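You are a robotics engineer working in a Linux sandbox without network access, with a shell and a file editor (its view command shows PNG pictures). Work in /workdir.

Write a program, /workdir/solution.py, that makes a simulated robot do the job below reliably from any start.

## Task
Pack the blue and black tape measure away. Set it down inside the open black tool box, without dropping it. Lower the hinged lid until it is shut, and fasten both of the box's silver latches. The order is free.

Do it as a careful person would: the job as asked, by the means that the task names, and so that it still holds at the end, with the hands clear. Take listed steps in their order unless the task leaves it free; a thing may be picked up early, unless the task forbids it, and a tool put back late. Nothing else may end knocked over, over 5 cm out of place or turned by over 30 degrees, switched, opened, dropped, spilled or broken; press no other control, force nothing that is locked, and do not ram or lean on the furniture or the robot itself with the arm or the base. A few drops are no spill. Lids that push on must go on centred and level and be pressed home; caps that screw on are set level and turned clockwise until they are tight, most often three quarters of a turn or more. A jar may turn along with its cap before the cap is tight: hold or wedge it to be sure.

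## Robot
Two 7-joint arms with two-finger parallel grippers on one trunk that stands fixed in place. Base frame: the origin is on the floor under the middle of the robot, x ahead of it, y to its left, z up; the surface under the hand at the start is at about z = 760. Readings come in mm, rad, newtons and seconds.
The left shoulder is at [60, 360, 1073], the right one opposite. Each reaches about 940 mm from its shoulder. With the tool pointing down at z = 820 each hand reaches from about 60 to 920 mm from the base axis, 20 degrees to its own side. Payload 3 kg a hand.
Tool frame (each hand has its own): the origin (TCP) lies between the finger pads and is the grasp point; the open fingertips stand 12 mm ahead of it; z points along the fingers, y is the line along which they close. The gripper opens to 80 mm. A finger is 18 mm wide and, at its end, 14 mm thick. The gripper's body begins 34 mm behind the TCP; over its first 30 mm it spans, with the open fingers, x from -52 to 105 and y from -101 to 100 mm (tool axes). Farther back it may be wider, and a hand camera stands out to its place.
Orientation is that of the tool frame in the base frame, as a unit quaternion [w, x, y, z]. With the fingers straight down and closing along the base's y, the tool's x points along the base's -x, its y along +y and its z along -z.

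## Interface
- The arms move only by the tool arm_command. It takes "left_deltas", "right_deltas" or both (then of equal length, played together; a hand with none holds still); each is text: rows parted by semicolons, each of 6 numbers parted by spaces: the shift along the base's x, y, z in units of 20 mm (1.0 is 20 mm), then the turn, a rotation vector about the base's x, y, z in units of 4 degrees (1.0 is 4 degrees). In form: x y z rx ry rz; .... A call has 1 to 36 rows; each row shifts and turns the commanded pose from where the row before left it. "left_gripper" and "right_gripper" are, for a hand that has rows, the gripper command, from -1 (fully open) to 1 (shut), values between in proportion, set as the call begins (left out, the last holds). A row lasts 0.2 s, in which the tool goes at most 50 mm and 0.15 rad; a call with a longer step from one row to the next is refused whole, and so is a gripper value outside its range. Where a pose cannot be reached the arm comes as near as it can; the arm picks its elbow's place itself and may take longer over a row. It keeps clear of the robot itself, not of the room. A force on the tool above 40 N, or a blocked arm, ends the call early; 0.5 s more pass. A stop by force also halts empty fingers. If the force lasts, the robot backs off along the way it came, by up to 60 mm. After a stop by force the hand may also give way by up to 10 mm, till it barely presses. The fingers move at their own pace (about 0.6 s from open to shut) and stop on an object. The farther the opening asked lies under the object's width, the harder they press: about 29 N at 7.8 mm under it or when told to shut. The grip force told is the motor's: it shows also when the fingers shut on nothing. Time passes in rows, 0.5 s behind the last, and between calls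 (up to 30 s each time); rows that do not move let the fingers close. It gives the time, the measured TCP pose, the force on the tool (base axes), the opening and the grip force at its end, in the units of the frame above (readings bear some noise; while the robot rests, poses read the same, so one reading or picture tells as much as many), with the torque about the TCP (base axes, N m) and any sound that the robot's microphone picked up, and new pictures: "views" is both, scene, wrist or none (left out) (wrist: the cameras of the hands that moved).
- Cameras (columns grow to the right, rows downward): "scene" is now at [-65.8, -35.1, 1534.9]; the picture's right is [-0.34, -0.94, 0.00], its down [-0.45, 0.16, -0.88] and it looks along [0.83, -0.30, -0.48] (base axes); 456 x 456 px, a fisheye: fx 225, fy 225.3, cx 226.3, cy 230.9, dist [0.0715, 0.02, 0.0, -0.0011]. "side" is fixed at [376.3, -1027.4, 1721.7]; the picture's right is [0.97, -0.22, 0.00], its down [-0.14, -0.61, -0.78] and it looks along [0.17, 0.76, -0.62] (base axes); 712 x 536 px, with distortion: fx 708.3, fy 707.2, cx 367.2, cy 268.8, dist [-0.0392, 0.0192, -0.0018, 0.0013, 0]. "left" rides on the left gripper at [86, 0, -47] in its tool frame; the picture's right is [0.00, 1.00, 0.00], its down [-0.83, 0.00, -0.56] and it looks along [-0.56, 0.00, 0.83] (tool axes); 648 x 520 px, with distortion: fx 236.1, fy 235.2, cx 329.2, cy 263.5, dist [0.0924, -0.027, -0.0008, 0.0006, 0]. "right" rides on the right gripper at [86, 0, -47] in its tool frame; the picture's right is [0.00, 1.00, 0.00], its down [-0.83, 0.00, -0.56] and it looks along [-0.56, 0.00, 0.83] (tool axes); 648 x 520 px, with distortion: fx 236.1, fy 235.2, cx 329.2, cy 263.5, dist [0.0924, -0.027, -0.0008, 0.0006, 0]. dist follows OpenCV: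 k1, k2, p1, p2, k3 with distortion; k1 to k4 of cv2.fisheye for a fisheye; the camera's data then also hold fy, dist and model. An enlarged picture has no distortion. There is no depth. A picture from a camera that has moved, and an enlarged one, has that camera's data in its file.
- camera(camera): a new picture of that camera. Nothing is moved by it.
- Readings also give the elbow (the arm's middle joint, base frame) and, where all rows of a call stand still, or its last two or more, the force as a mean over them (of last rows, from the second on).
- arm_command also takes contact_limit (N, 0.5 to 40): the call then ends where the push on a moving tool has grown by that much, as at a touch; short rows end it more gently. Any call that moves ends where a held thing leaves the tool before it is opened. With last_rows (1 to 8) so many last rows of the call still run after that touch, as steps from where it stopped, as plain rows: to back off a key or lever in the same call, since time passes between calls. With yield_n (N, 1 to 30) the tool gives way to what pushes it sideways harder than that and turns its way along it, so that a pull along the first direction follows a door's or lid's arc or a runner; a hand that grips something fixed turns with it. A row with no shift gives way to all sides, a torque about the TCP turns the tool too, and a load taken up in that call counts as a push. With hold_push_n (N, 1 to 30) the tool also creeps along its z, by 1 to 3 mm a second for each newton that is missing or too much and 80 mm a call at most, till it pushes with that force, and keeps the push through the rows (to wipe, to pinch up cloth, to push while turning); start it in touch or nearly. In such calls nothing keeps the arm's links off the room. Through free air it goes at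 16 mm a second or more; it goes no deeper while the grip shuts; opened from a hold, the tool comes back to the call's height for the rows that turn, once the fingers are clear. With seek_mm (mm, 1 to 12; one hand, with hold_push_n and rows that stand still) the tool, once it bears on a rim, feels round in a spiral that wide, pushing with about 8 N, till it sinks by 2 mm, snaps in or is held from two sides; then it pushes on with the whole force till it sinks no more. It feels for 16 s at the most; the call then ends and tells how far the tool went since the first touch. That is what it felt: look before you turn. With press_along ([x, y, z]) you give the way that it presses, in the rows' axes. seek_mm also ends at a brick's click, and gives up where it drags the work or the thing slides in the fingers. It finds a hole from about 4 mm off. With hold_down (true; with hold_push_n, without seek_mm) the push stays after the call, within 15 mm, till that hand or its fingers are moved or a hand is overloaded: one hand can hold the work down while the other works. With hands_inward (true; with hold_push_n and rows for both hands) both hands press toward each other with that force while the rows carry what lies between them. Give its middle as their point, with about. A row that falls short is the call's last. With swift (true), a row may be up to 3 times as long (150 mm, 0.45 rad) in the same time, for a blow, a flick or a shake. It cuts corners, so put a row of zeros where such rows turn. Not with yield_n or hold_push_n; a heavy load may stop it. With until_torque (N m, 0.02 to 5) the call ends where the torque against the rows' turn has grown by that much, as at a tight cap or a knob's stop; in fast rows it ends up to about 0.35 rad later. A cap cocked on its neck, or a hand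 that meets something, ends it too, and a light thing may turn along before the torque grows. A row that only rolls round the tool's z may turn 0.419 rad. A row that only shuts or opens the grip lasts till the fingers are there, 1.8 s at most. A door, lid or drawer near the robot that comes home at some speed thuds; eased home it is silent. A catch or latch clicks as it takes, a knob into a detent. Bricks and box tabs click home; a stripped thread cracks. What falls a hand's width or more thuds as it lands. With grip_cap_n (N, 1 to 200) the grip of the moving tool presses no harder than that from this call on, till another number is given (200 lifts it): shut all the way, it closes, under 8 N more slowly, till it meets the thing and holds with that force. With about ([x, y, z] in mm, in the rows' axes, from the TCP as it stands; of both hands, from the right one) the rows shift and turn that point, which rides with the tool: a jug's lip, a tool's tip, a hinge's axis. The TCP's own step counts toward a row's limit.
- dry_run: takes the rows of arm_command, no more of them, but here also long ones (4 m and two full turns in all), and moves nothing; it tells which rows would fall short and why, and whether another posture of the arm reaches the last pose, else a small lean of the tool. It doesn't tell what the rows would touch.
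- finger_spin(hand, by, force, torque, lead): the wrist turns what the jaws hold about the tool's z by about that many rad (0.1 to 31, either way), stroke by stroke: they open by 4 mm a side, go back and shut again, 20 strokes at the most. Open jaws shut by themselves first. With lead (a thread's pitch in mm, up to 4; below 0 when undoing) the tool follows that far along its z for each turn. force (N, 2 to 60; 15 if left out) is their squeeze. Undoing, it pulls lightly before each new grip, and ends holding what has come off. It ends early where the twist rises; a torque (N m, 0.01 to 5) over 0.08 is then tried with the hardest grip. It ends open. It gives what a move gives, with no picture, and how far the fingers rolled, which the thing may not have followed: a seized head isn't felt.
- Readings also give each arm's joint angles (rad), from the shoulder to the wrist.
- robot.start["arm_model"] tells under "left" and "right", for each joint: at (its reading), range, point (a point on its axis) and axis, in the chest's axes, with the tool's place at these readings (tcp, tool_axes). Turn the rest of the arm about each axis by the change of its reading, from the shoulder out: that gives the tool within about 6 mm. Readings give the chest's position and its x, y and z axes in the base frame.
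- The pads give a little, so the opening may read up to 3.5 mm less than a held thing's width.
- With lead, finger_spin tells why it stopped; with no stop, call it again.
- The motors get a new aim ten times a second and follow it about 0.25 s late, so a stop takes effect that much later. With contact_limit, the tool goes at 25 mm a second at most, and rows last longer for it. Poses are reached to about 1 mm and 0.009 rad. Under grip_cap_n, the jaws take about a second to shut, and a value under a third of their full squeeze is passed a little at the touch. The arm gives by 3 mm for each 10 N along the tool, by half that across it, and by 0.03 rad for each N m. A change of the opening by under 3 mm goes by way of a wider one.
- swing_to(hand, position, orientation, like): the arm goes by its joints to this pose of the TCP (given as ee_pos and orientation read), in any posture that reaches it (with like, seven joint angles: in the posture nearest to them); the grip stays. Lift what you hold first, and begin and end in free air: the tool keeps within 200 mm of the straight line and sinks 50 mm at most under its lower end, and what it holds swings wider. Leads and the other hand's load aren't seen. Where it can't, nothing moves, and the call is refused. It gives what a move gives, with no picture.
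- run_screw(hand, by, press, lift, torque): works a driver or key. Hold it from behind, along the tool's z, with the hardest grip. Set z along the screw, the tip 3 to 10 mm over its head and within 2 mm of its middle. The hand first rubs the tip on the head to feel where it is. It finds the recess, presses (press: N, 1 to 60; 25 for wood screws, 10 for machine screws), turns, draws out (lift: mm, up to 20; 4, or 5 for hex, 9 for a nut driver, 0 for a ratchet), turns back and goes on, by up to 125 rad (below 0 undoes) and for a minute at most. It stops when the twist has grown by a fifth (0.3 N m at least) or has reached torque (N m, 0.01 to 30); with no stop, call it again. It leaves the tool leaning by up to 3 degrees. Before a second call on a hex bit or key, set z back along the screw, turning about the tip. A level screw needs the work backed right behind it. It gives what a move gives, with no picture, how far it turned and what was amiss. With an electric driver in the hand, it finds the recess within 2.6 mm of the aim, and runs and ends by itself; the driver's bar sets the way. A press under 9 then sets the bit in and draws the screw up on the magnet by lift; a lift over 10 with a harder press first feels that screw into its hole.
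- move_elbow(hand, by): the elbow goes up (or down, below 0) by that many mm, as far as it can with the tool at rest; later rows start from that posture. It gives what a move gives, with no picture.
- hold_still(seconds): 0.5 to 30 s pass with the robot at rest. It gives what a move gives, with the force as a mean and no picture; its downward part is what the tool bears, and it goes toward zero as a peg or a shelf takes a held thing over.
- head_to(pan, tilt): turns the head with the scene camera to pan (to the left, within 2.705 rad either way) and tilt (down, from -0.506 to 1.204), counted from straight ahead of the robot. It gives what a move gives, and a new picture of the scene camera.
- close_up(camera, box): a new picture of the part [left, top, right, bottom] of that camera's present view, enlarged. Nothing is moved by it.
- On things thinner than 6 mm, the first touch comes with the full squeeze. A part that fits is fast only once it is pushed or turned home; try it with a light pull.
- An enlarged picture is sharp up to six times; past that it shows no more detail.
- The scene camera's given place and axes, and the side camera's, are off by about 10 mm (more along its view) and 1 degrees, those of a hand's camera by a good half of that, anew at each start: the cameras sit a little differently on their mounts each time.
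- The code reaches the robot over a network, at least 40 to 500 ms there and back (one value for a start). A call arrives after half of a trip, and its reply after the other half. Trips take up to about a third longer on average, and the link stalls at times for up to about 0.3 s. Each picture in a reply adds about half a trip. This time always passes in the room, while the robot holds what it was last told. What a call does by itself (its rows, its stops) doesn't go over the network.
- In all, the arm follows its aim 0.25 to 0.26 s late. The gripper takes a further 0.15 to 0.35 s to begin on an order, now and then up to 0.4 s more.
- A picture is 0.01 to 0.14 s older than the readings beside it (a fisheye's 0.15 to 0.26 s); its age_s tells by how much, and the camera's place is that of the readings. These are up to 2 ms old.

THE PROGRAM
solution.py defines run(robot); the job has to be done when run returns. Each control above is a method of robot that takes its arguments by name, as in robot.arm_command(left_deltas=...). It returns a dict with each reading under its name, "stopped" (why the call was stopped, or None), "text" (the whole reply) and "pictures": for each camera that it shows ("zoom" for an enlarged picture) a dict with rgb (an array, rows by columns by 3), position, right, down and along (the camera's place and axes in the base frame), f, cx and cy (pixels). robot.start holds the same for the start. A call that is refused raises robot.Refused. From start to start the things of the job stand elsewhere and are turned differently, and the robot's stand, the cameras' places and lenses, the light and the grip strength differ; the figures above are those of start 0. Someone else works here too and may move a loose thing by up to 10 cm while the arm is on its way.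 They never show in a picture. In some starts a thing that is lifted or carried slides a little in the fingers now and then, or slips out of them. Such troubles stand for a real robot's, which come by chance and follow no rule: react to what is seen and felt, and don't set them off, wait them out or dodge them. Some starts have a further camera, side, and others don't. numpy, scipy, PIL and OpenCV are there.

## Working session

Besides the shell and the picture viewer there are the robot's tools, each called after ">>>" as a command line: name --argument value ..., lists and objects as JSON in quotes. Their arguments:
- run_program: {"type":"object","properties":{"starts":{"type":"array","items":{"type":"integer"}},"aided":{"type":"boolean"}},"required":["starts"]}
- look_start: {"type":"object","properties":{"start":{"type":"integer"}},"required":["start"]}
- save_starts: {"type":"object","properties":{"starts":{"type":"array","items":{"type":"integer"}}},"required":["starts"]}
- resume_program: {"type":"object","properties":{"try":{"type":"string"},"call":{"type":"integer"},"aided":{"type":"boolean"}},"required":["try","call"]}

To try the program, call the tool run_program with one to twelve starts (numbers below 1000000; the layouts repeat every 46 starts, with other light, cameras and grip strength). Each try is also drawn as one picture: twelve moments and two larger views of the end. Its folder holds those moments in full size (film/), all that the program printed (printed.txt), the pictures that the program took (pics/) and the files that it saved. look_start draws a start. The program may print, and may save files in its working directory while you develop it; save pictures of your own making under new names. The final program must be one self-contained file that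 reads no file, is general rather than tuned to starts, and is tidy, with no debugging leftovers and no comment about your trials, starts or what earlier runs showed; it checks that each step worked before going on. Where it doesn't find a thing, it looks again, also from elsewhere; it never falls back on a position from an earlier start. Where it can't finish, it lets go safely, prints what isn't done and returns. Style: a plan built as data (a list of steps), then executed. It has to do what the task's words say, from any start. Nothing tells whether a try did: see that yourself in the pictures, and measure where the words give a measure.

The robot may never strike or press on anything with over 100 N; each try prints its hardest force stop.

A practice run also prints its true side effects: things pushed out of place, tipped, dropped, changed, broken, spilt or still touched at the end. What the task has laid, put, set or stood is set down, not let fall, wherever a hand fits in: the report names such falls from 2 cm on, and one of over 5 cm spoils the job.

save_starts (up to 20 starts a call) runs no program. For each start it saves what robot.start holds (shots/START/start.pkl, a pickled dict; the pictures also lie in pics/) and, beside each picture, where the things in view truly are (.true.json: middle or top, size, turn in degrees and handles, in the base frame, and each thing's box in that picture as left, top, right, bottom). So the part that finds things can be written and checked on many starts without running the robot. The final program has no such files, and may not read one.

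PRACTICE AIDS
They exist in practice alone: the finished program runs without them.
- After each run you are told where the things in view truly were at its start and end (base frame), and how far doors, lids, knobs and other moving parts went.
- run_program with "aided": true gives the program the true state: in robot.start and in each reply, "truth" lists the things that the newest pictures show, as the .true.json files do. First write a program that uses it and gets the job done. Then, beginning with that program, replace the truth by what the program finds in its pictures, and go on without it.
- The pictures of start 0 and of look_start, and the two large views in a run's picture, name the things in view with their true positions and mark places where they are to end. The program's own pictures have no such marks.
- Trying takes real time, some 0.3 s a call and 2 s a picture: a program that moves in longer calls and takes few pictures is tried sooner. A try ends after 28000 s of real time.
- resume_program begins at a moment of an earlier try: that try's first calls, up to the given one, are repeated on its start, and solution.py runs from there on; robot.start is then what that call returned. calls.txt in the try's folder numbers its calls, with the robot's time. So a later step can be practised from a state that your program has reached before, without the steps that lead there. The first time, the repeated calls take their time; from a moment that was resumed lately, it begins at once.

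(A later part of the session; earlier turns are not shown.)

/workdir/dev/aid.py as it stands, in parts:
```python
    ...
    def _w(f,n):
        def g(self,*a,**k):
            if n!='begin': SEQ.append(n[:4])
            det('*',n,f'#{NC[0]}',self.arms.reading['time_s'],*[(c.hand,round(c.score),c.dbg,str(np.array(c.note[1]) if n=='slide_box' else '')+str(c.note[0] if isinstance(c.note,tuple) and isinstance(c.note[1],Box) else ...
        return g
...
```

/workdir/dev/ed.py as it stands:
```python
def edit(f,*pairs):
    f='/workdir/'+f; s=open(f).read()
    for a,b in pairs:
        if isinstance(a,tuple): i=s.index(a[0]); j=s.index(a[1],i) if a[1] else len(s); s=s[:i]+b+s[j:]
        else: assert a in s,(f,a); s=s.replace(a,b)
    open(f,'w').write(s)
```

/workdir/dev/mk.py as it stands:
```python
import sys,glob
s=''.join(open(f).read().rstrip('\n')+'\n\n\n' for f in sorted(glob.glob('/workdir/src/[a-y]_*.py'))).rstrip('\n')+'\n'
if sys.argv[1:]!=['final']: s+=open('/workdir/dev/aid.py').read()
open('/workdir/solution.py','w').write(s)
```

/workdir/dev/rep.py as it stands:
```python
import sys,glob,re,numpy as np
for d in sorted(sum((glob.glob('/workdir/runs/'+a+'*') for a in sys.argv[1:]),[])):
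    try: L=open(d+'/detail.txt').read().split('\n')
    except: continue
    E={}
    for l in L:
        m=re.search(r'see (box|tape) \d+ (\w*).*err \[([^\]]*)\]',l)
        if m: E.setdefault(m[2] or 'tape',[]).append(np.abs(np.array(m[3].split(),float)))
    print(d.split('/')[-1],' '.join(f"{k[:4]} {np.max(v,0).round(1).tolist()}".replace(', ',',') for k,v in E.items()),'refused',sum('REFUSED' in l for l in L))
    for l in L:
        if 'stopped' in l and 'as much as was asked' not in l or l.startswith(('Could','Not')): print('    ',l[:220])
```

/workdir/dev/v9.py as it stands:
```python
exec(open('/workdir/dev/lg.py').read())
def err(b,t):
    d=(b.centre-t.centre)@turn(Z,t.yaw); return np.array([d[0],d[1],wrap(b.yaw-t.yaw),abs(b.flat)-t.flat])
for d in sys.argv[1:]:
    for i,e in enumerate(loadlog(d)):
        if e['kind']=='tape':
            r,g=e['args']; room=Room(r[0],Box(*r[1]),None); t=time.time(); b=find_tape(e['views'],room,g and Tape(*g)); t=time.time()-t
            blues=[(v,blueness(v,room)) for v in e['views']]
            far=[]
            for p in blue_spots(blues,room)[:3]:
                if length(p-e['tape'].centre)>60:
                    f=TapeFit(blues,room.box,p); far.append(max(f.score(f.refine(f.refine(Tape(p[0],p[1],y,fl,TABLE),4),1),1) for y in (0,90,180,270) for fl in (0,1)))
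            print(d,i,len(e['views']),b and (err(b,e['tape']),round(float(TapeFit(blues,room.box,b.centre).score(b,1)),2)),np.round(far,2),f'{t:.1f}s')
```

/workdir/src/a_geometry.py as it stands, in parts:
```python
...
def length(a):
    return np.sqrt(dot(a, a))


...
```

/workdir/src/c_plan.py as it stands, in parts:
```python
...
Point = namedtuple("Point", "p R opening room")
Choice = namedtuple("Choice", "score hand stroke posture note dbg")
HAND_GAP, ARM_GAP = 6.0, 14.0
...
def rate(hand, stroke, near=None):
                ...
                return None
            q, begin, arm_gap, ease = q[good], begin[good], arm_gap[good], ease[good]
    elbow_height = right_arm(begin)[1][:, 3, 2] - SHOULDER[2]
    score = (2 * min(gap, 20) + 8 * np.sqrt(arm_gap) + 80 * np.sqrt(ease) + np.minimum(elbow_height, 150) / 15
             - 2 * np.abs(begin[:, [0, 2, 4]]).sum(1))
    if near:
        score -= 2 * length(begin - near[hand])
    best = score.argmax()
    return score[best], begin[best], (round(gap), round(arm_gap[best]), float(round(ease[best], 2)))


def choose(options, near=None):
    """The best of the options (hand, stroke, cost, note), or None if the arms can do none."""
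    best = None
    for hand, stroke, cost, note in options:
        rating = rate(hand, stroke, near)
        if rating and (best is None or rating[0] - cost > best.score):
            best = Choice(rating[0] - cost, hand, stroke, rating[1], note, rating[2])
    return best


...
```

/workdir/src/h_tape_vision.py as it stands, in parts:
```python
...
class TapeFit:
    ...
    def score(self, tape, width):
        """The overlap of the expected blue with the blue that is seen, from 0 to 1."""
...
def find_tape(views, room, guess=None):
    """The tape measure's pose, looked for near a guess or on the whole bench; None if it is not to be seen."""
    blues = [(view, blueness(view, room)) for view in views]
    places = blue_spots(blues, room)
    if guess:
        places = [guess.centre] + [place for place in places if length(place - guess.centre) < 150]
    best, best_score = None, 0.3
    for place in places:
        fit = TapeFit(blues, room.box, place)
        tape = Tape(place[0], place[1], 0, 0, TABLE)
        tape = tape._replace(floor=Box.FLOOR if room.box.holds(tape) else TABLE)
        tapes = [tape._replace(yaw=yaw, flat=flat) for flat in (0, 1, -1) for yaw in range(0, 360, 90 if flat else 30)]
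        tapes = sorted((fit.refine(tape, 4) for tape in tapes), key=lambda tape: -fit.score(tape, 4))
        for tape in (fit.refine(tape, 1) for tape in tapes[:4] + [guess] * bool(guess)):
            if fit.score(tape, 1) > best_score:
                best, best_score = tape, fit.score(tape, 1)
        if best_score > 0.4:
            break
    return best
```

View /workdir/dev/out/a.png

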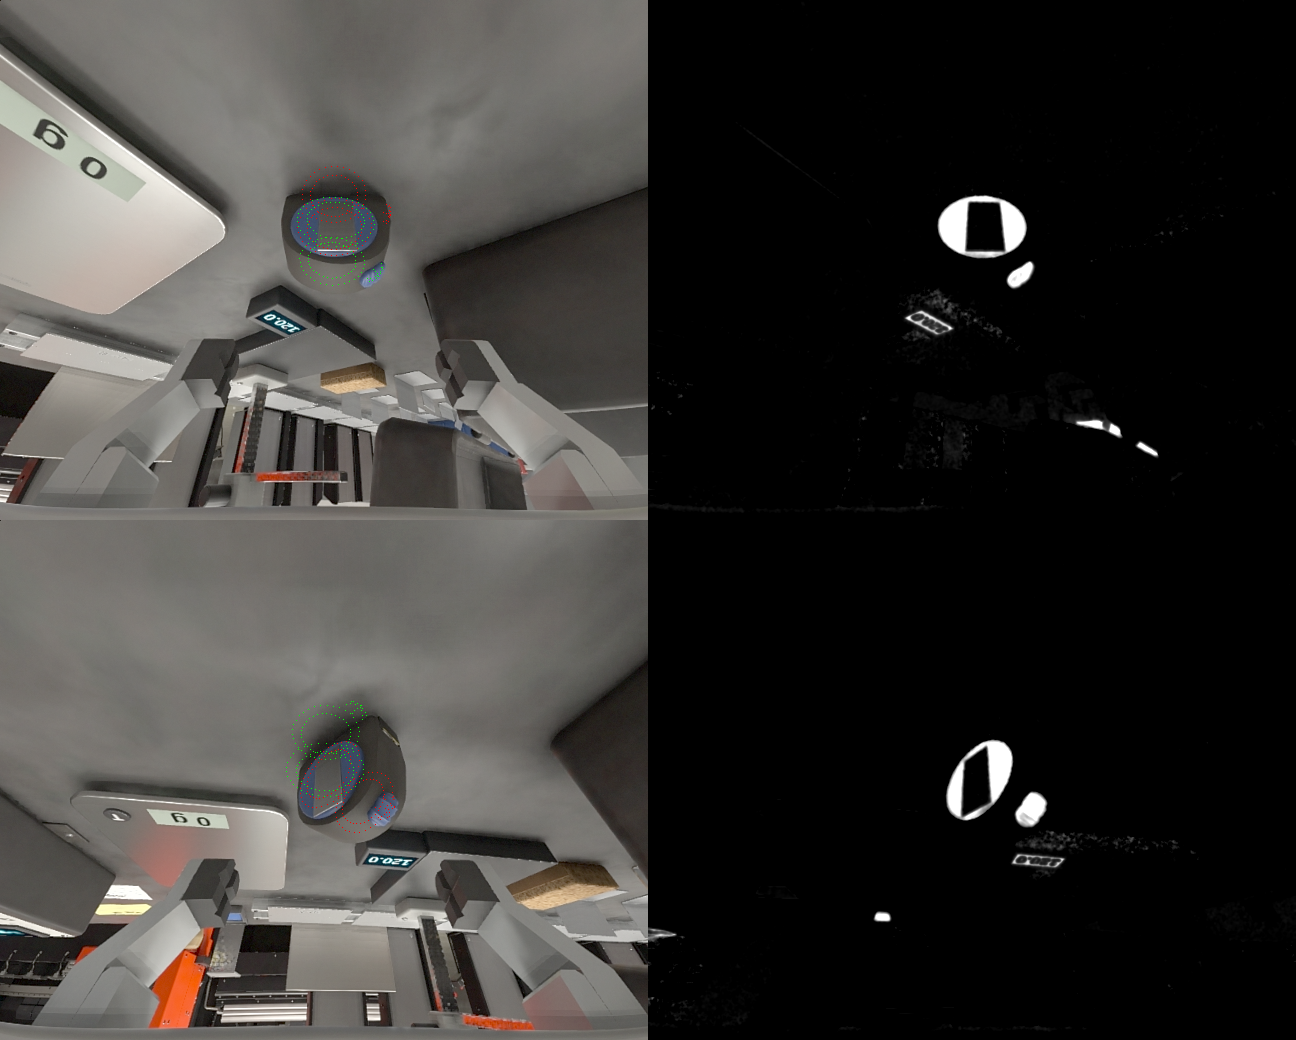

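```bash
cd /workdir && python3 - <<'EOF'
exec(open('/workdir/dev/ed.py').read())
edit('src/h_tape_vision.py',
('''            if fit.score(tape, 1) > best_score:
                best, best_score = tape, fit.score(tape, 1)
''','''            score = fit.score(tape, 1) * (0.85 if guess and tape.flat != guess.flat else 1)
            if score > best_score:
                best, best_score = tape, score
'''))
edit('src/c_plan.py',("posture note dbg","posture note"),
(", (round(gap), round(arm_gap[best]), float(round(ease[best], 2)))",""),
(", note, rating[2])",", note)"))
edit('dev/aid.py',("round(c.score),c.dbg,","round(c.score),"))
EOF
grep -n dbg -r src dev/aid.py; python3 dev/v9.py 029_start109 029_start97 028_start93; python3 dev/mk.py dev; cat dev/p1.py
```

```text
029_start109 1 10 (array([-1.09, -0.44,  0.99,  0.  ]), 0.52) [0.11 0.08] 10.8s
029_start109 2 1 (array([-0.33,  0.48, -1.54,  0.  ]), 0.64) [0.34] 0.9s
029_start109 5 1 (array([-0.82,  0.61, -3.19,  0.  ]), 0.66) [] 0.9s
029_start109 6 1 (array([-0.53,  0.7 , -1.94,  0.  ]), 0.65) [0.34] 0.9s
029_start109 8 1 (array([-0.46, -1.91,  0.41,  0.  ]), 0.67) [0.36 0.36 0.36] 1.0s
029_start97 1 10 (array([-0.39, -1.53, -2.67,  0.  ]), 0.5) [0.14 0.07] 9.4s
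029_start97 2 1 (array([-1.48, -1.39, -0.57,  0.  ]), 0.68) [] 1.0s
029_start97 4 1 (array([-1.03,  0.37, -0.4 ,  0.  ]), 0.67) [] 0.9s
028_start93 1 10 (array([ 1.45,  0.81, -0.03,  0.  ]), 0.5) [0.19 0.1 ] 5.8s
028_start93 2 1 (array([ 3.12, -0.79,  2.55,  0.  ]), 0.47) [0.   0.   0.34] 1.4s
028_start93 4 1 (array([ 1.4 , -1.71,  0.36,  0.  ]), 0.62) [] 1.0s
exec(open('/workdir/dev/ld.py').read())
def d(room,c): b=c.note[1]; return f"[{c.hand[0]} {c.note[0]} d={b.x-room.box.x:.0f},{b.y-room.box.y:.0f},{b.facing-room.box.facing:.0f} {c.score:.0f}]"
for i in map(int,sys.argv[1:]):
    t=time.time(); room=true_room(i); o=[]; home=room.box
    pl=plan_packing(room)
    if not pl:
        c=plan_towing(room,plan_packing); o.append(d(room,c) if c else 'NOTOW')
        if c: room=room._replace(box=c.note[1]); pl=plan_packing(room)
    if pl: a,b=pl; o.append(f"{a.hand[0]}{tuple(map(int,a.note))}{a.score:.0f},{b.score:.0f}")
    o.append(f'{time.time()-t:.0f}s |'); t=time.time(); room=room._replace(tape=None)
    pl=plan_lowering(room)
    if not pl:
        c=plan_towing(room,plan_lowering); o.append(d(room,c) if c else 'NOTOW')
        if c: room=room._replace(box=c.note[1]); pl=plan_lowering(room)
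    if pl: o.append(' '.join(f"{c.hand[0]}{c.score:.0f}" for c in pl))
    o.append(f'{time.time()-t:.0f}s |'); t=time.time(); room=room.with_box(lid=0)
    pl=plan_latching(room,(1,-1))
    if not pl:
        c=plan_swivelling(room,lambda r:plan_latching(r,(1,-1))); o.append(d(room,c) if c else 'NOSLIDE')
        if c: room=room._replace(box=c.note[1]); pl=plan_latching(room,(1,-1))
    if pl: o.append(' '.join(f"{c.hand[0]}{c.score:.0f}" for c in pl))
    if room.box.apart(home)>20: c=plan_return(room,home); o.append('| '+(d(room,c) if c else 'NOBACK'))
    print(i,'A' if abs(true_room(i).box.facing)<90 else 'F',(' '.join(o)+f' {time.time()-t:.0f}s').replace(', ',','),flush=True)
```

```bash
cd /workdir && python3 - <<'EOF'
exec(open('/workdir/dev/ed.py').read())
edit('src/h_tape_vision.py',
('''            score = fit.score(tape, 1) * (0.85 if guess and tape.flat != guess.flat else 1)
''','''            score = fit.score(tape, 1)
            if guess:  # a change has to show clearly
                score *= 0.83 ** sum((tape.flat != guess.flat, length(tape.centre - guess.centre) > 15))
'''))
EOF
python3 dev/v9.py 029_start109 028_start93; python3 dev/mk.py dev
```

```text
029_start109 1 10 (array([-1.09, -0.44,  0.99,  0.  ]), 0.52) [0.11 0.08] 16.3s
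029_start109 2 1 (array([-0.33,  0.48, -1.54,  0.  ]), 0.64) [0.34] 1.5s
029_start109 5 1 (array([-0.82,  0.61, -3.19,  0.  ]), 0.66) [] 1.3s
029_start109 6 1 (array([-0.53,  0.7 , -1.94,  0.  ]), 0.65) [0.34] 1.6s
029_start109 8 1 (array([-0.46, -1.91,  0.41,  0.  ]), 0.67) [0.36 0.36 0.36] 1.7s
028_start93 1 10 (array([ 1.45,  0.81, -0.03,  0.  ]), 0.5) [0.19 0.1 ] 8.9s
028_start93 2 1 (array([ 3.12, -0.79,  2.55,  0.  ]), 0.47) [0.   0.   0.34] 1.6s
028_start93 4 1 (array([ 1.4 , -1.71,  0.36,  0.  ]), 0.62) [] 1.4s
```

>>> run_program --starts '[110,111,112,113,114,115,117,118,119,120,121,122]' --aided true

```text
start 110: the program ran to its end; ended at 574 s after 229 calls; force stops 0; side effects: none; picture: runs/030_start110/film.png
truly, at the start (base frame, mm): tape measure middle [630.0, -309.0, 793.0], turned 123.0 degrees; tool box middle [742.0, 37.0, 821.0], turned 83.0 degrees; tool box lid middle [569.0, 58.0, 978.0], turned to 105.0 degrees (shut 0.0, open 105.0); left tool box latch middle [863.0, -90.0, 855.0], turned to 90.0 degrees (shut 0.0, open 90.0); right tool box latch middle [889.0, 132.0, 855.0], turned to 90.0 degrees (shut 0.0, open 90.0)
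truly, at the end (base frame, mm): tape measure middle [696.0, 15.0, 797.0], turned 143.0 degrees; tool box middle [741.0, 37.0, 821.0], turned 83.0 degrees; tool box lid middle [743.0, 36.0, 926.0], turned to -0.0 degrees (shut 0.0, open 105.0); left tool box latch middle [845.0, -89.0, 884.0], turned to 0.0 degrees (shut 0.0, open 90.0); right tool box latch middle [872.0, 134.0, 884.0], turned to 0.0 degrees (shut 0.0, open 90.0)
truly, parts that move: tool box lid turns from 0 (shut) to 105 (open) degrees: 105 at the start, -0 to 105 on the way, -0 at the end; left tool box latch turns from 0 (shut) to 90 (open) degrees: 90 at the start, 0 to 90 on the way, 0 at the end; right tool box latch turns from 0 (shut) to 90 (open) degrees: 90 at the start, 0 to 90 on the way, 0 at the end; degreaser bottle trigger turns from 0 (shut) to 20 (open) degrees: -0 at the start, -0 to -0 on the way, -0 at the end; parts scale tare button slides from 0 (shut) to 2 (open) mm: -0 at the start, -0 to -0 on the way, -0 at the end; gauge slider slides from 0 (shut) to 98 (open) mm: 0 at the start, 0 to 0 on the way, 0 at the end; bend key slides from 0 (shut) to 5 (open) mm: -0 at the start, -0 to -0 on the way, -0 at the end; control switch turns from -45 (shut) to 45 (open) degrees: 45 at the start, 45 to 45 on the way, 45 at the end
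cpu 147 surv pick slid insp pick pack lowe insp fast slid insp fast insp put_ slid insp clea

start 111: the program ran to its end; ended at 337 s after 152 calls; force stops 0; side effects: none; picture: runs/030_start111/film.png
truly, at the start (base frame, mm): tape measure middle [741.0, -340.0, 793.0], turned 104.0 degrees; tool box middle [706.0, 93.0, 821.0], turned -86.0 degrees; tool box lid middle [880.0, 106.0, 978.0], turned to 105.0 degrees (shut 0.0, open 105.0); left tool box latch middle [563.0, 195.0, 855.0], turned to 90.0 degrees (shut 0.0, open 90.0); right tool box latch middle [580.0, -29.0, 855.0], turned to 90.0 degrees (shut 0.0, open 90.0)
truly, at the end (base frame, mm): tape measure middle [713.0, 6.0, 797.0], turned -131.0 degrees; tool box middle [709.0, 94.0, 821.0], turned -86.0 degrees; tool box lid middle [707.0, 93.0, 926.0], turned to -0.0 degrees (shut 0.0, open 105.0); left tool box latch middle [583.0, 197.0, 884.0], turned to 0.0 degrees (shut 0.0, open 90.0); right tool box latch middle [599.0, -26.0, 884.0], turned to 0.0 degrees (shut 0.0, open 90.0)
truly, parts that move: tool box lid turns from 0 (shut) to 105 (open) degrees: 105 at the start, -0 to 105 on the way, -0 at the end; left tool box latch turns from 0 (shut) to 90 (open) degrees: 90 at the start, -0 to 90 on the way, 0 at the end; right tool box latch turns from 0 (shut) to 90 (open) degrees: 90 at the start, 0 to 90 on the way, 0 at the end; degreaser bottle trigger turns from 0 (shut) to 20 (open) degrees: -0 at the start, -0 to -0 on the way, -0 at the end; bend key slides from 0 (shut) to 5 (open) mm: -0 at the start, -0 to -0 on the way, -0 at the end; parts scale tare button slides from 0 (shut) to 2 (open) mm: -0 at the start, -0 to -0 on the way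, -0 at the end; control switch turns from -45 (shut) to 45 (open) degrees: 45 at the start, 45 to 45 on the way, 45 at the end; belt run key slides from 0 (shut) to 5 (open) mm: -0 at the start, -0 to -0 on the way, -0 at the end
cpu 91 surv pick pack lowe insp fast insp clea

start 112: the program ran to its end; ended at 516 s after 225 calls; force stops 0; side effects: none; picture: runs/030_start112/film.png
truly, at the start (base frame, mm): tape measure middle [753.0, -268.0, 793.0], turned 59.0 degrees; tool box middle [614.0, 155.0, 821.0], turned -82.0 degrees; tool box lid middle [787.0, 178.0, 978.0], turned to 105.0 degrees (shut 0.0, open 105.0); left tool box latch middle [466.0, 248.0, 855.0], turned to 90.0 degrees (shut 0.0, open 90.0); right tool box latch middle [495.0, 26.0, 855.0], turned to 90.0 degrees (shut 0.0, open 90.0)
truly, at the end (base frame, mm): tape measure middle [624.0, 70.0, 797.0], turned 53.0 degrees; tool box middle [614.0, 155.0, 821.0], turned -82.0 degrees; tool box lid middle [611.0, 154.0, 926.0], turned to -0.0 degrees (shut 0.0, open 105.0); left tool box latch middle [481.0, 248.0, 884.0], turned to 0.0 degrees (shut 0.0, open 90.0); right tool box latch middle [513.0, 27.0, 884.0], turned to 0.0 degrees (shut 0.0, open 90.0)
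truly, parts that move: tool box lid turns from 0 (shut) to 105 (open) degrees: 105 at the start, -0 to 105 on the way, -0 at the end; left tool box latch turns from 0 (shut) to 90 (open) degrees: 90 at the start, 0 to 90 on the way, 0 at the end; right tool box latch turns from 0 (shut) to 90 (open) degrees: 90 at the start, 0 to 90 on the way, 0 at the end; gauge slider slides from 0 (shut) to 98 (open) mm: 0 at the start, 0 to 0 on the way, 0 at the end; degreaser bottle trigger turns from 0 (shut) to 20 (open) degrees: -0 at the start, -0 to -0 on the way, -0 at the end; bend key slides from 0 (shut) to 5 (open) mm: -0 at the start, -0 to -0 on the way, -0 at the end; belt run key slides from 0 (shut) to 5 (open) mm: -0 at the start, -0 to -0 on the way, -0 at the end; parts scale tare button slides from 0 (shut) to 2 (open) mm: -0 at the start, -0 to -0 on the way, -0 at the end
cpu 155 surv pick pack lowe insp fast slid insp fast insp put_ slid insp clea

start 113: the program ran to its end; ended at 619 s after 262 calls; force stops 0; side effects: none; picture: runs/030_start113/film.png
truly, at the start (base frame, mm): tape measure middle [745.0, -411.0, 793.0], turned 77.0 degrees; tool box middle [753.0, 239.0, 821.0], turned 91.0 degrees; tool box lid middle [578.0, 236.0, 978.0], turned to 105.0 degrees (shut 0.0, open 105.0); left tool box latch middle [890.0, 129.0, 855.0], turned to 90.0 degrees (shut 0.0, open 90.0); right tool box latch middle [886.0, 353.0, 855.0], turned to 90.0 degrees (shut 0.0, open 90.0)
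truly, at the end (base frame, mm): tape measure middle [722.0, 163.0, 797.0], turned -44.0 degrees; tool box middle [751.0, 231.0, 821.0], turned 91.0 degrees; tool box lid middle [753.0, 231.0, 926.0], turned to -0.0 degrees (shut 0.0, open 105.0); left tool box latch middle [871.0, 121.0, 884.0], turned to 0.0 degrees (shut 0.0, open 90.0); right tool box latch middle [867.0, 345.0, 884.0], turned to 0.0 degrees (shut 0.0, open 90.0)
truly, parts that move: tool box lid turns from 0 (shut) to 105 (open) degrees: 105 at the start, -0 to 105 on the way, -0 at the end; left tool box latch turns from 0 (shut) to 90 (open) degrees: 90 at the start, 0 to 90 on the way, 0 at the end; right tool box latch turns from 0 (shut) to 90 (open) degrees: 90 at the start, 0 to 90 on the way, 0 at the end; degreaser bottle trigger turns from 0 (shut) to 20 (open) degrees: -0 at the start, -0 to -0 on the way, -0 at the end; bend key slides from 0 (shut) to 5 (open) mm: -0 at the start, -0 to -0 on the way, -0 at the end; belt run key slides from 0 (shut) to 5 (open) mm: -0 at the start, -0 to -0 on the way, -0 at the end; parts scale tare button slides from 0 (shut) to 2 (open) mm: -0 at the start, -0 to -0 on the way, -0 at the end; control switch turns from -45 (shut) to 45 (open) degrees: 45 at the start, 45 to 45 on the way, 45 at the end
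cpu 209 surv pick slid insp pick pack lowe insp fast slid insp fast slid insp fast insp put_ slid insp clea

start 114: the program ran to its end; ended at 474 s after 219 calls; force stops 0; side effects: none; picture: runs/030_start114/film.png
truly, at the start (base frame, mm): tape measure middle [716.0, -293.0, 793.0], turned 123.0 degrees; tool box middle [781.0, 43.0, 821.0], turned -93.0 degrees; tool box lid middle [955.0, 34.0, 978.0], turned to 105.0 degrees (shut 0.0, open 105.0); left tool box latch middle [652.0, 162.0, 855.0], turned to 90.0 degrees (shut 0.0, open 90.0); right tool box latch middle [640.0, -62.0, 855.0], turned to 90.0 degrees (shut 0.0, open 90.0)
truly, at the end (base frame, mm): tape measure middle [802.0, -26.0, 797.0], turned 22.0 degrees; tool box middle [781.0, 44.0, 821.0], turned -98.0 degrees; tool box lid middle [778.0, 44.0, 926.0], turned to -0.0 degrees (shut 0.0, open 105.0); left tool box latch middle [678.0, 170.0, 884.0], turned to 0.0 degrees (shut 0.0, open 90.0); right tool box latch middle [649.0, -52.0, 884.0], turned to 0.0 degrees (shut 0.0, open 90.0)
truly, parts that move: tool box lid turns from 0 (shut) to 105 (open) degrees: 105 at the start, -0 to 105 on the way, -0 at the end; left tool box latch turns from 0 (shut) to 90 (open) degrees: 90 at the start, 0 to 90 on the way, 0 at the end; right tool box latch turns from 0 (shut) to 90 (open) degrees: 90 at the start, 0 to 90 on the way, 0 at the end; degreaser bottle trigger turns from 0 (shut) to 20 (open) degrees: -0 at the start, -0 to -0 on the way, -0 at the end; parts scale tare button slides from 0 (shut) to 2 (open) mm: -0 at the start, -0 to -0 on the way, -0 at the end; bend key slides from 0 (shut) to 5 (open) mm: -0 at the start, -0 to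 -0 on the way, -0 at the end; control switch turns from -45 (shut) to 45 (open) degrees: 45 at the start, 45 to 45 on the way, 45 at the end; belt run key slides from 0 (shut) to 5 (open) mm: -0 at the start, -0 to -0 on the way, -0 at the end
cpu 130 surv pick pack lowe slid insp lowe insp fast insp put_ slid insp clea

start 115: the program ran to its end; ended at 551 s after 241 calls; force stops 0; side effects: none; picture: runs/030_start115/film.png
truly, at the start (base frame, mm): tape measure middle [720.0, -348.0, 793.0], turned -124.0 degrees; tool box middle [711.0, 110.0, 821.0], turned 89.0 degrees; tool box lid middle [536.0, 114.0, 978.0], turned to 105.0 degrees (shut 0.0, open 105.0); left tool box latch middle [844.0, -5.0, 855.0], turned to 90.0 degrees (shut 0.0, open 90.0); right tool box latch middle [848.0, 219.0, 855.0], turned to 90.0 degrees (shut 0.0, open 90.0)
truly, at the end (base frame, mm): tape measure middle [665.0, 80.0, 797.0], turned -32.0 degrees; tool box middle [707.0, 109.0, 821.0], turned 89.0 degrees; tool box lid middle [710.0, 108.0, 926.0], turned to -0.0 degrees (shut 0.0, open 105.0); left tool box latch middle [823.0, -6.0, 884.0], turned to 0.0 degrees (shut 0.0, open 90.0); right tool box latch middle [828.0, 218.0, 884.0], turned to 0.0 degrees (shut 0.0, open 90.0)
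truly, parts that move: tool box lid turns from 0 (shut) to 105 (open) degrees: 105 at the start, -0 to 105 on the way, -0 at the end; left tool box latch turns from 0 (shut) to 90 (open) degrees: 90 at the start, 0 to 90 on the way, 0 at the end; right tool box latch turns from 0 (shut) to 90 (open) degrees: 90 at the start, 0 to 90 on the way, 0 at the end; degreaser bottle trigger turns from 0 (shut) to 20 (open) degrees: -0 at the start, -0 to -0 on the way, -0 at the end; parts scale tare button slides from 0 (shut) to 2 (open) mm: -0 at the start, -0 to -0 on the way, -0 at the end; gauge slider slides from 0 (shut) to 98 (open) mm: 0 at the start, 0 to 0 on the way, 0 at the end; bend key slides from 0 (shut) to 5 (open) mm: -0 at the start, -0 to -0 on the way, -0 at the end; other half of the number five blank turns from 0 (shut) to 90 (open) degrees: -0 at the start, -0 to -0 on the way, -0 at the end
cpu 196 surv pick slid insp pick pack lowe insp fast slid insp fast insp put_ slid insp clea

start 117: the program ran to its end; ended at 599 s after 252 calls; force stops 0; side effects: none; picture: runs/030_start117/film.png
truly, at the start (base frame, mm): tape measure middle [739.0, -137.0, 793.0], turned 180.0 degrees; tool box middle [803.0, 289.0, 821.0], turned -95.0 degrees; tool box lid middle [977.0, 274.0, 978.0], turned to 105.0 degrees (shut 0.0, open 105.0); left tool box latch middle [678.0, 412.0, 855.0], turned to 90.0 degrees (shut 0.0, open 90.0); right tool box latch middle [659.0, 189.0, 855.0], turned to 90.0 degrees (shut 0.0, open 90.0)
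truly, at the end (base frame, mm): tape measure middle [846.0, 310.0, 797.0], turned 145.0 degrees; tool box middle [802.0, 285.0, 821.0], turned -95.0 degrees; tool box lid middle [800.0, 285.0, 926.0], turned to -0.0 degrees (shut 0.0, open 105.0); left tool box latch middle [694.0, 407.0, 884.0], turned to 0.0 degrees (shut 0.0, open 90.0); right tool box latch middle [675.0, 184.0, 884.0], turned to 0.0 degrees (shut 0.0, open 90.0)
truly, parts that move: tool box lid turns from 0 (shut) to 105 (open) degrees: 105 at the start, -0 to 105 on the way, -0 at the end; left tool box latch turns from 0 (shut) to 90 (open) degrees: 90 at the start, -0 to 90 on the way, 0 at the end; right tool box latch turns from 0 (shut) to 90 (open) degrees: 90 at the start, 0 to 90 on the way, 0 at the end; degreaser bottle trigger turns from 0 (shut) to 20 (open) degrees: -0 at the start, -0 to -0 on the way, -0 at the end; gauge slider slides from 0 (shut) to 98 (open) mm: 0 at the start, 0 to 0 on the way, 0 at the end; parts scale tare button slides from 0 (shut) to 2 (open) mm: -0 at the start, -0 to -0 on the way, -0 at the end; bend key slides from 0 (shut) to 5 (open) mm: -0 at the start, -0 to -0 on the way, -0 at the end; control switch turns from -45 (shut) to 45 (open) degrees: 45 at the start, 45 to 45 on the way, 45 at the end
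cpu 167 surv pick pack lowe slid insp lowe insp fast insp fast insp put_ slid insp clea

start 118: the program ran to its end; ended at 696 s after 318 calls; force stops 0; side effects: none; picture: runs/030_start118/film.png
truly, at the start (base frame, mm): tape measure middle [677.0, -560.0, 793.0], turned 175.0 degrees; tool box middle [674.0, 229.0, 821.0], turned 103.0 degrees; tool box lid middle [504.0, 190.0, 978.0], turned to 105.0 degrees (shut 0.0, open 105.0); left tool box latch middle [831.0, 150.0, 855.0], turned to 90.0 degrees (shut 0.0, open 90.0); right tool box latch middle [781.0, 368.0, 855.0], turned to 90.0 degrees (shut 0.0, open 90.0)
truly, at the end (base frame, mm): tape measure middle [647.0, 159.0, 797.0], turned -27.0 degrees; tool box middle [673.0, 225.0, 821.0], turned 93.0 degrees; tool box lid middle [676.0, 225.0, 926.0], turned to -0.0 degrees (shut 0.0, open 105.0); left tool box latch middle [797.0, 119.0, 884.0], turned to 0.0 degrees (shut 0.0, open 90.0); right tool box latch middle [785.0, 343.0, 884.0], turned to 0.0 degrees (shut 0.0, open 90.0)
truly, parts that move: tool box lid turns from 0 (shut) to 105 (open) degrees: 105 at the start, -0 to 105 on the way, -0 at the end; left tool box latch turns from 0 (shut) to 90 (open) degrees: 90 at the start, -0 to 90 on the way, 0 at the end; right tool box latch turns from 0 (shut) to 90 (open) degrees: 90 at the start, -0 to 90 on the way, 0 at the end; degreaser bottle trigger turns from 0 (shut) to 20 (open) degrees: -0 at the start, -0 to -0 on the way, -0 at the end; gauge slider slides from 0 (shut) to 98 (open) mm: 0 at the start, 0 to 0 on the way, 0 at the end; bend key slides from 0 (shut) to 5 (open) mm: -0 at the start, -0 to -0 on the way, -0 at the end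; parts scale tare button slides from 0 (shut) to 2 (open) mm: -0 at the start, -0 to -0 on the way, -0 at the end; control switch turns from -45 (shut) to 45 (open) degrees: 45 at the start, 45 to 45 on the way, 45 at the end
cpu 266 surv pick slid insp pick pack lowe insp fast slid insp fast slid insp fast insp put_ slid insp put_ slid insp put_ slid insp clea

start 119: the program ran to its end; ended at 475 s after 219 calls; force stops 0; side effects: none; picture: runs/030_start119/film.png
truly, at the start (base frame, mm): tape measure middle [687.0, -174.0, 793.0], turned 78.0 degrees; tool box middle [681.0, 156.0, 821.0], turned 85.0 degrees; tool box lid middle [507.0, 171.0, 978.0], turned to 105.0 degrees (shut 0.0, open 105.0); left tool box latch middle [806.0, 32.0, 855.0], turned to 90.0 degrees (shut 0.0, open 90.0); right tool box latch middle [825.0, 256.0, 855.0], turned to 90.0 degrees (shut 0.0, open 90.0)
truly, at the end (base frame, mm): tape measure middle [643.0, 88.0, 797.0], turned 145.0 degrees; tool box middle [679.0, 153.0, 821.0], turned 85.0 degrees; tool box lid middle [681.0, 153.0, 926.0], turned to -0.0 degrees (shut 0.0, open 105.0); left tool box latch middle [786.0, 31.0, 884.0], turned to 0.0 degrees (shut 0.0, open 90.0); right tool box latch middle [806.0, 254.0, 884.0], turned to 0.0 degrees (shut 0.0, open 90.0)
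truly, parts that move: tool box lid turns from 0 (shut) to 105 (open) degrees: 105 at the start, -0 to 105 on the way, -0 at the end; left tool box latch turns from 0 (shut) to 90 (open) degrees: 90 at the start, 0 to 90 on the way, 0 at the end; right tool box latch turns from 0 (shut) to 90 (open) degrees: 90 at the start, -0 to 90 on the way, 0 at the end; degreaser bottle trigger turns from 0 (shut) to 20 (open) degrees: -0 at the start, -0 to -0 on the way, -0 at the end; bend key slides from 0 (shut) to 5 (open) mm: -0 at the start, -0 to -0 on the way, -0 at the end; parts scale tare button slides from 0 (shut) to 2 (open) mm: -0 at the start, -0 to -0 on the way, -0 at the end; belt run key slides from 0 (shut) to 5 (open) mm: -0 at the start, -0 to -0 on the way, -0 at the end; control switch turns from -45 (shut) to 45 (open) degrees: 45 at the start, 45 to 45 on the way, 45 at the end
cpu 129 surv pick pack lowe insp fast slid insp fast insp put_ slid insp clea

start 120: the program ran to its end; ended at 560 s after 265 calls; force stops 0; side effects: none; picture: runs/030_start120/film.png
truly, at the start (base frame, mm): tape measure middle [783.0, -402.0, 793.0], turned -15.0 degrees; tool box middle [737.0, 204.0, 821.0], turned 90.0 degrees; tool box lid middle [562.0, 202.0, 978.0], turned to 105.0 degrees (shut 0.0, open 105.0); left tool box latch middle [873.0, 93.0, 855.0], turned to 90.0 degrees (shut 0.0, open 90.0); right tool box latch middle [871.0, 317.0, 855.0], turned to 90.0 degrees (shut 0.0, open 90.0)
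truly, at the end (base frame, mm): tape measure middle [690.0, 175.0, 797.0], turned 142.0 degrees; tool box middle [736.0, 196.0, 821.0], turned 83.0 degrees; tool box lid middle [738.0, 196.0, 926.0], turned to -0.0 degrees (shut 0.0, open 105.0); left tool box latch middle [839.0, 70.0, 884.0], turned to 0.0 degrees (shut 0.0, open 90.0); right tool box latch middle [867.0, 292.0, 884.0], turned to 0.0 degrees (shut 0.0, open 90.0)
truly, parts that move: tool box lid turns from 0 (shut) to 105 (open) degrees: 105 at the start, -0 to 105 on the way, -0 at the end; left tool box latch turns from 0 (shut) to 90 (open) degrees: 90 at the start, 0 to 90 on the way, 0 at the end; right tool box latch turns from 0 (shut) to 90 (open) degrees: 90 at the start, 0 to 90 on the way, 0 at the end; degreaser bottle trigger turns from 0 (shut) to 20 (open) degrees: -0 at the start, -0 to -0 on the way, -0 at the end; gauge slider slides from 0 (shut) to 98 (open) mm: 0 at the start, 0 to 0 on the way, 0 at the end; bend key slides from 0 (shut) to 5 (open) mm: -0 at the start, -0 to -0 on the way, -0 at the end; control switch turns from -45 (shut) to 45 (open) degrees: 45 at the start, 45 to 45 on the way, 45 at the end; belt run key slides from 0 (shut) to 5 (open) mm: -0 at the start, -0 to -0 on the way, -0 at the end
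cpu 200 surv pick slid insp pick pack lowe insp fast slid insp fast slid insp fast insp put_ slid insp clea

start 121: the program ran to its end; ended at 462 s after 210 calls; force stops 0; side effects: none; picture: runs/030_start121/film.png
truly, at the start (base frame, mm): tape measure middle [615.0, -447.0, 793.0], turned 87.0 degrees; tool box middle [678.0, -50.0, 821.0], turned 97.0 degrees; tool box lid middle [505.0, -71.0, 978.0], turned to 105.0 degrees (shut 0.0, open 105.0); left tool box latch middle [826.0, -145.0, 855.0], turned to 90.0 degrees (shut 0.0, open 90.0); right tool box latch middle [798.0, 77.0, 855.0], turned to 90.0 degrees (shut 0.0, open 90.0)
truly, at the end (base frame, mm): tape measure middle [638.0, -81.0, 797.0], turned 157.0 degrees; tool box middle [677.0, -48.0, 821.0], turned 97.0 degrees; tool box lid middle [679.0, -48.0, 926.0], turned to -0.0 degrees (shut 0.0, open 105.0); left tool box latch middle [808.0, -144.0, 884.0], turned to 0.0 degrees (shut 0.0, open 90.0); right tool box latch middle [780.0, 78.0, 884.0], turned to 0.0 degrees (shut 0.0, open 90.0)
truly, parts that move: tool box lid turns from 0 (shut) to 105 (open) degrees: 105 at the start, -0 to 105 on the way, -0 at the end; left tool box latch turns from 0 (shut) to 90 (open) degrees: 90 at the start, -0 to 90 on the way, 0 at the end; right tool box latch turns from 0 (shut) to 90 (open) degrees: 90 at the start, 0 to 90 on the way, 0 at the end; degreaser bottle trigger turns from 0 (shut) to 20 (open) degrees: -0 at the start, -0 to -0 on the way, -0 at the end; parts scale tare button slides from 0 (shut) to 2 (open) mm: -0 at the start, -0 to -0 on the way, -0 at the end; bend key slides from 0 (shut) to 5 (open) mm: -0 at the start, -0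 to -0 on the way, -0 at the end; belt run key slides from 0 (shut) to 5 (open) mm: -0 at the start, -0 to -0 on the way, -0 at the end; control switch turns from -45 (shut) to 45 (open) degrees: 45 at the start, 45 to 45 on the way, 45 at the end
cpu 126 surv pick pack lowe insp fast slid insp fast insp put_ slid insp clea

start 122: the program ran to its end; ended at 564 s after 251 calls; force stops 0; side effects: none; picture: runs/030_start122/film.png
truly, at the start (base frame, mm): tape measure middle [725.0, -493.0, 793.0], turned 89.0 degrees; tool box middle [718.0, 235.0, 821.0], turned 94.0 degrees; tool box lid middle [544.0, 224.0, 978.0], turned to 105.0 degrees (shut 0.0, open 105.0); left tool box latch middle [860.0, 132.0, 855.0], turned to 90.0 degrees (shut 0.0, open 90.0); right tool box latch middle [846.0, 355.0, 855.0], turned to 90.0 degrees (shut 0.0, open 90.0)
truly, at the end (base frame, mm): tape measure middle [686.0, 168.0, 797.0], turned -27.0 degrees; tool box middle [716.0, 233.0, 821.0], turned 93.0 degrees; tool box lid middle [718.0, 233.0, 926.0], turned to -0.0 degrees (shut 0.0, open 105.0); left tool box latch middle [840.0, 128.0, 884.0], turned to 0.0 degrees (shut 0.0, open 90.0); right tool box latch middle [827.0, 352.0, 884.0], turned to 0.0 degrees (shut 0.0, open 90.0)
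truly, parts that move: tool box lid turns from 0 (shut) to 105 (open) degrees: 105 at the start, -0 to 105 on the way, -0 at the end; left tool box latch turns from 0 (shut) to 90 (open) degrees: 90 at the start, 0 to 90 on the way, 0 at the end; right tool box latch turns from 0 (shut) to 90 (open) degrees: 90 at the start, 0 to 90 on the way, 0 at the end; bend key slides from 0 (shut) to 5 (open) mm: -0 at the start, -0 to -0 on the way, -0 at the end; belt run key slides from 0 (shut) to 5 (open) mm: -0 at the start, -0 to -0 on the way, -0 at the end; parts scale tare button slides from 0 (shut) to 2 (open) mm: -0 at the start, -0 to -0 on the way, -0 at the end; gauge slider slides from 0 (shut) to 98 (open) mm: 0 at the start, 0 to 0 on the way, 0 at the end; control switch turns from -45 (shut) to 45 (open) degrees: 45 at the start, 45 to 45 on the way, 45 at the end
cpu 243 surv pick slid insp pick pack lowe insp fast slid insp fast insp put_ slid insp clea
```

```bash
cd /workdir; python3 dev/rep.py 030; for s in 118 117; do echo == $s; grep -v "^   #" runs/030_start$s/detail.txt | grep -v "^\* \(insp\|surv\)" | cut -c1-210 | sed -n '/lower_lid/,$p'; done
```

```text
030_start110 surv [0.6,0.5,0.2,0.3] tape [1.5,1.9,2.2,0.0] box_ [4.3,2.7,1.5,1.3] insp [1.7,1.5,0.7,1.1] refused 0
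030_start111 surv [1.0,1.6,0.3,0.1] tape [0.8,1.5,1.3,0.0] box_ [3.3,3.0,0.5,1.1] insp [3.2,0.9,0.5,0.0] refused 0
030_start112 surv [0.7,0.3,0.4,0.3] tape [1.4,0.6,2.6,0.0] box_ [2.1,3.0,0.8,1.6] insp [2.4,1.9,0.5,0.0] refused 0
030_start113 surv [0.9,1.6,0.0,0.2] tape [1.1,0.6,0.2,0.0] box_ [5.2,2.6,0.7,1.9] insp [1.3,0.8,0.5,1.1] refused 0
030_start114 surv [0.4,0.7,0.3,0.3] tape [1.5,0.5,1.6,0.0] box_ [1.7,2.5,0.6,2.1] insp [2.2,2.1,0.5,0.4] refused 0
030_start115 surv [1.3,0.1,0.4,0.6] tape [2.2,1.1,0.5,0.0] box_ [2.9,2.0,0.3,1.2] insp [0.9,1.9,0.3,0.9] refused 0
030_start117 surv [0.4,1.2,0.1,1.3] tape [2.2,2.6,1.1,0.0] box_ [1.6,3.9,1.0,3.1] insp [3.5,1.5,0.5,1.4] refused 0
030_start118 surv [0.1,0.4,0.0,0.3] tape [1.0,1.8,0.1,0.0] box_ [3.0,2.7,0.9,1.2] insp [2.8,3.2,0.5,0.1] refused 0
030_start119 surv [0.6,1.8,0.2,0.6] tape [1.8,1.2,1.0,0.0] box_ [3.2,4.4,0.8,0.5] insp [0.9,3.7,1.0,0.0] refused 0
030_start120 surv [0.3,0.3,0.5,0.4] tape [3.9,2.0,1.2,0.0] box_ [6.2,1.6,0.5,2.2] insp [1.7,2.7,0.5,1.1] refused 0
030_start121 surv [0.1,0.7,0.1,1.2] tape [1.9,4.0,1.2,0.0] box_ [3.3,5.0,0.5,1.0] insp [0.6,2.1,0.3,0.0] refused 0
030_start122 surv [1.2,0.5,0.2,0.8] tape [1.3,2.1,0.3,0.0] box_ [1.4,3.7,0.8,0.8] insp [1.0,2.5,0.7,0.8] refused 0
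== 118
* lower_lid #95 211.6
* begin #95 211.6 ('right', 114, '-1.0')
 see box 7 box_was_moved [670.8 156.9 -15.  105.1] err [-2.2 -2.1  0.   0.1] box 673,159,-15 lid 105.0 L90.0 R90.0 tape [627.0, 105.0, 797.0] -45.0/1
 see box 8 inspect [672.3 160.2 -15.5   0. ] err [-0.7  1.2 -0.5  0. ] box 673,159,-15 lid -0.0 L90.0 R90.0 tape [627.0, 105.0, 797.0] -45.0/1
* fasten_latches #137 306.1
* slide_box #137 306.1 ('left', 158, '[639.9 160.2 -75.5   0. ]handle')
* begin #137 306.1 ('left', 158, 'handle')
 see box 9 box_was_moved [675.6 157.6 -15.    0. ] err [ 2.6 -1.4 -0.   0. ] box 673,159,-15 lid -0.0 L90.0 R90.0 tape [627.0, 105.0, 797.0] -45.0/1
 see box 10 inspect [641.1 157.9 -58.7   0. ] err [ 2.1 -2.1  0.3  0. ] box 639,160,-59 lid -0.0 L90.0 R90.0 tape [569.0, 153.0, 797.0] -89.0/1
* fasten_latches #160 356.3
* slide_box #160 356.3 ('left', 156, '[639.9 157.9 -88.7   0. ]handle')
* begin #160 356.3 ('left', 156, 'handle')
 see box 11 box_was_moved [642.  157.7 -58.9   0. ] err [ 3.  -2.3  0.1  0. ] box 639,160,-59 lid -0.0 L90.0 R90.0 tape [569.0, 153.0, 797.0] -89.0/1
 see box 12 inspect [639.6 156.8 -80.6   0. ] err [ 0.6 -3.2  0.4  0. ] box 639,160,-81 lid -0.0 L90.0 R90.0 tape [571.0, 179.0, 797.0] -111.0/1
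* fasten_latches #187 417.7
* begin #187 417.7 ('right', 152, '-1')
 see box 13 box_was_moved [639.1 160.7 -80.8   0. ] err [0.1 0.7 0.2 0. ] box 639,160,-81 lid -0.0 L90.0 R90.0 tape [571.0, 179.0, 797.0] -111.0/1
* begin #198 448.1 ('right', 140, '1')
 see box 14 box_was_moved [638.6 158.2 -80.3   0. ] err [-0.4 -1.8  0.7  0. ] box 639,160,-81 lid -0.0 L0.0 R90.0 tape [571.0, 179.0, 797.0] -111.0/1
 see box 15 inspect [639.4 159.8 -80.2   0. ] err [ 0.4 -2.2 -0.2  0. ] box 639,162,-80 lid -0.0 L0.0 R0.0 tape [571.0, 180.0, 797.0] -110.0/1
 latch off 1 False
 latch off -1 False
* put_box_back #221 494.0
* slide_box #221 494.0 ('left', 152, '[673.9 228.6  13.    0. ]handle')
* begin #221 494.0 ('left', 152, 'handle')
 see box 16 box_was_moved [639.3 159.3 -79.9   0. ] err [ 0.3 -2.7  0.1  0. ] box 639,162,-80 lid -0.0 L0.0 R0.0 tape [571.0, 180.0, 797.0] -110.0/1
 see box 17 inspect [673.9 221.   -4.8   0. ] err [0.9 0.  0.2 0. ] box 673,221,-5 lid -0.0 L0.0 R0.0 tape [638.0, 160.0, 797.0] -35.0/1
 latch off 1 False
 latch off -1 False
* put_box_back #251 562.8
* slide_box #251 562.8 ('left', 156, '[673.9 228.6  13.    0. ]handle')
* begin #251 562.8 ('left', 156, 'handle')
 see box 18 box_was_moved [675.8 220.8  -4.1   0. ] err [ 2.8 -0.2  0.9  0. ] box 673,221,-5 lid -0.0 L0.0 R0.0 tape [638.0, 160.0, 797.0] -35.0/1
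 see box 19 inspect [675.8 227.   -0.3   0. ] err [ 2.8  1.  -0.3  0. ] box 673,226,0 lid -0.0 L0.0 R0.0 tape [643.0, 162.0, 797.0] -31.0/1
 latch off 1 False
 latch off -1 False
* put_box_back #282 623.1
* slide_box #282 623.1 ('left', 157, '[673.9 228.6  13.    0. ]handle')
* begin #282 623.1 ('left', 157, 'handle')
 see box 20 box_was_moved [675.7 225.1  -0.3   0. ] err [ 2.7 -0.9 -0.3  0. ] box 673,226,0 lid -0.0 L0.0 R0.0 tape [643.0, 162.0, 797.0] -31.0/1
 see box 21 inspect [672.9 225.5   3.    0. ] err [-0.1  0.5  0.   0. ] box 673,225,3 lid -0.0 L0.0 R0.0 tape [647.0, 159.0, 797.0] -27.0/1
 latch off 1 False
 latch off -1 False
* clear_hands #313 682.4
cpu 266 surv pick slid insp pick pack lowe insp fast slid insp fast slid insp fast insp put_ slid insp put_ slid insp put_ slid insp clea
== 117
* lower_lid #75 172.0
* slide_box #75 172.0 ('left', 154, '[736.8 266.8 165.3 106.3](100, 160)')
* begin #75 172.0 ('left', 154, '(100, 160)')
 see box 5 box_was_moved [802.  288.9 175.2 108.1] err [-1.  -0.1  0.2  3.1] box 803,289,-185 lid 105.0 L90.0 R90.0 tape [847.0, 313.0, 797.0] 145.0/1
 see box 6 inspect [739.2 269.9 165.5 103.6] err [-0.8 -0.1 -0.5 -1.4] box 740,270,-194 lid 105.0 L90.0 R90.0 tape [787.0, 288.0, 797.0] 136.0/1
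* lower_lid #104 254.1
* begin #104 254.1 ('right', 114, '1.0')
 see box 7 box_was_moved [741.  269.4 165.7 104.1] err [ 1.  -0.6 -0.3 -0.9] box 740,270,-194 lid 105.0 L90.0 R90.0 tape [787.0, 288.0, 797.0] 136.0/1
 see box 8 inspect [742.8 270.9 166.    0. ] err [ 2.8 -0.1  0.   0. ] box 740,271,-194 lid -0.0 L90.0 R90.0 tape [787.0, 288.0, 797.0] 136.0/1
* fasten_latches #139 341.2
* begin #139 341.2 ('left', 138, '-1')
 see box 9 box_was_moved [741.6 267.1 165.5   0. ] err [ 1.6 -3.9 -0.5  0. ] box 740,271,-194 lid -0.0 L90.0 R90.0 tape [787.0, 288.0, 797.0] 136.0/1
* begin #151 374.1 ('left', 122, '1')
 see box 10 box_was_moved [747.3 268.3 164.1   0. ] err [ 1.3 -1.7  0.1  0. ] box 746,270,-196 lid -0.0 L0.0 R90.0 tape [793.0, 286.0, 797.0] 134.0/1
 see box 11 inspect [748.6 270.  164.5   0. ] err [2.6 0.  0.5 0. ] box 746,270,-196 lid -0.0 L0.0 R90.0 tape [793.0, 286.0, 797.0] 134.0/1
 latch off -1 False
* fasten_latches #181 431.2
* begin #181 431.2 ('left', 121, '1')
 see box 12 box_was_moved [747.4 270.9 165.    0. ] err [1.4 0.9 1.  0. ] box 746,270,-196 lid -0.0 L0.0 R90.0 tape [793.0, 286.0, 797.0] 134.0/1
 see box 13 inspect [753.5 269.5 165.3   0. ] err [3.5 1.5 0.3 0. ] box 750,268,-195 lid -0.0 L0.0 R0.0 tape [798.0, 285.0, 797.0] 135.0/1
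 latch off 1 False
 latch off -1 False
* put_box_back #217 513.6
* slide_box #217 513.6 ('left', 158, '[803.4 287.8 174.9   0. ]handle')
* begin #217 513.6 ('left', 158, 'handle')
 see box 14 box_was_moved [749.3 268.9 165.5   0. ] err [-0.7  0.9  0.5  0. ] box 750,268,-195 lid -0.0 L0.0 R0.0 tape [798.0, 285.0, 797.0] 135.0/1
 see box 15 inspect [804.8 286.5 174.9   0. ] err [ 2.8  1.5 -0.1  0. ] box 802,285,-185 lid -0.0 L0.0 R0.0 tape [846.0, 310.0, 797.0] 145.0/1
 latch off 1 False
 latch off -1 False
* clear_hands #247 581.5
cpu 167 surv pick pack lowe slid insp lowe insp fast insp fast insp put_ slid insp clea
```

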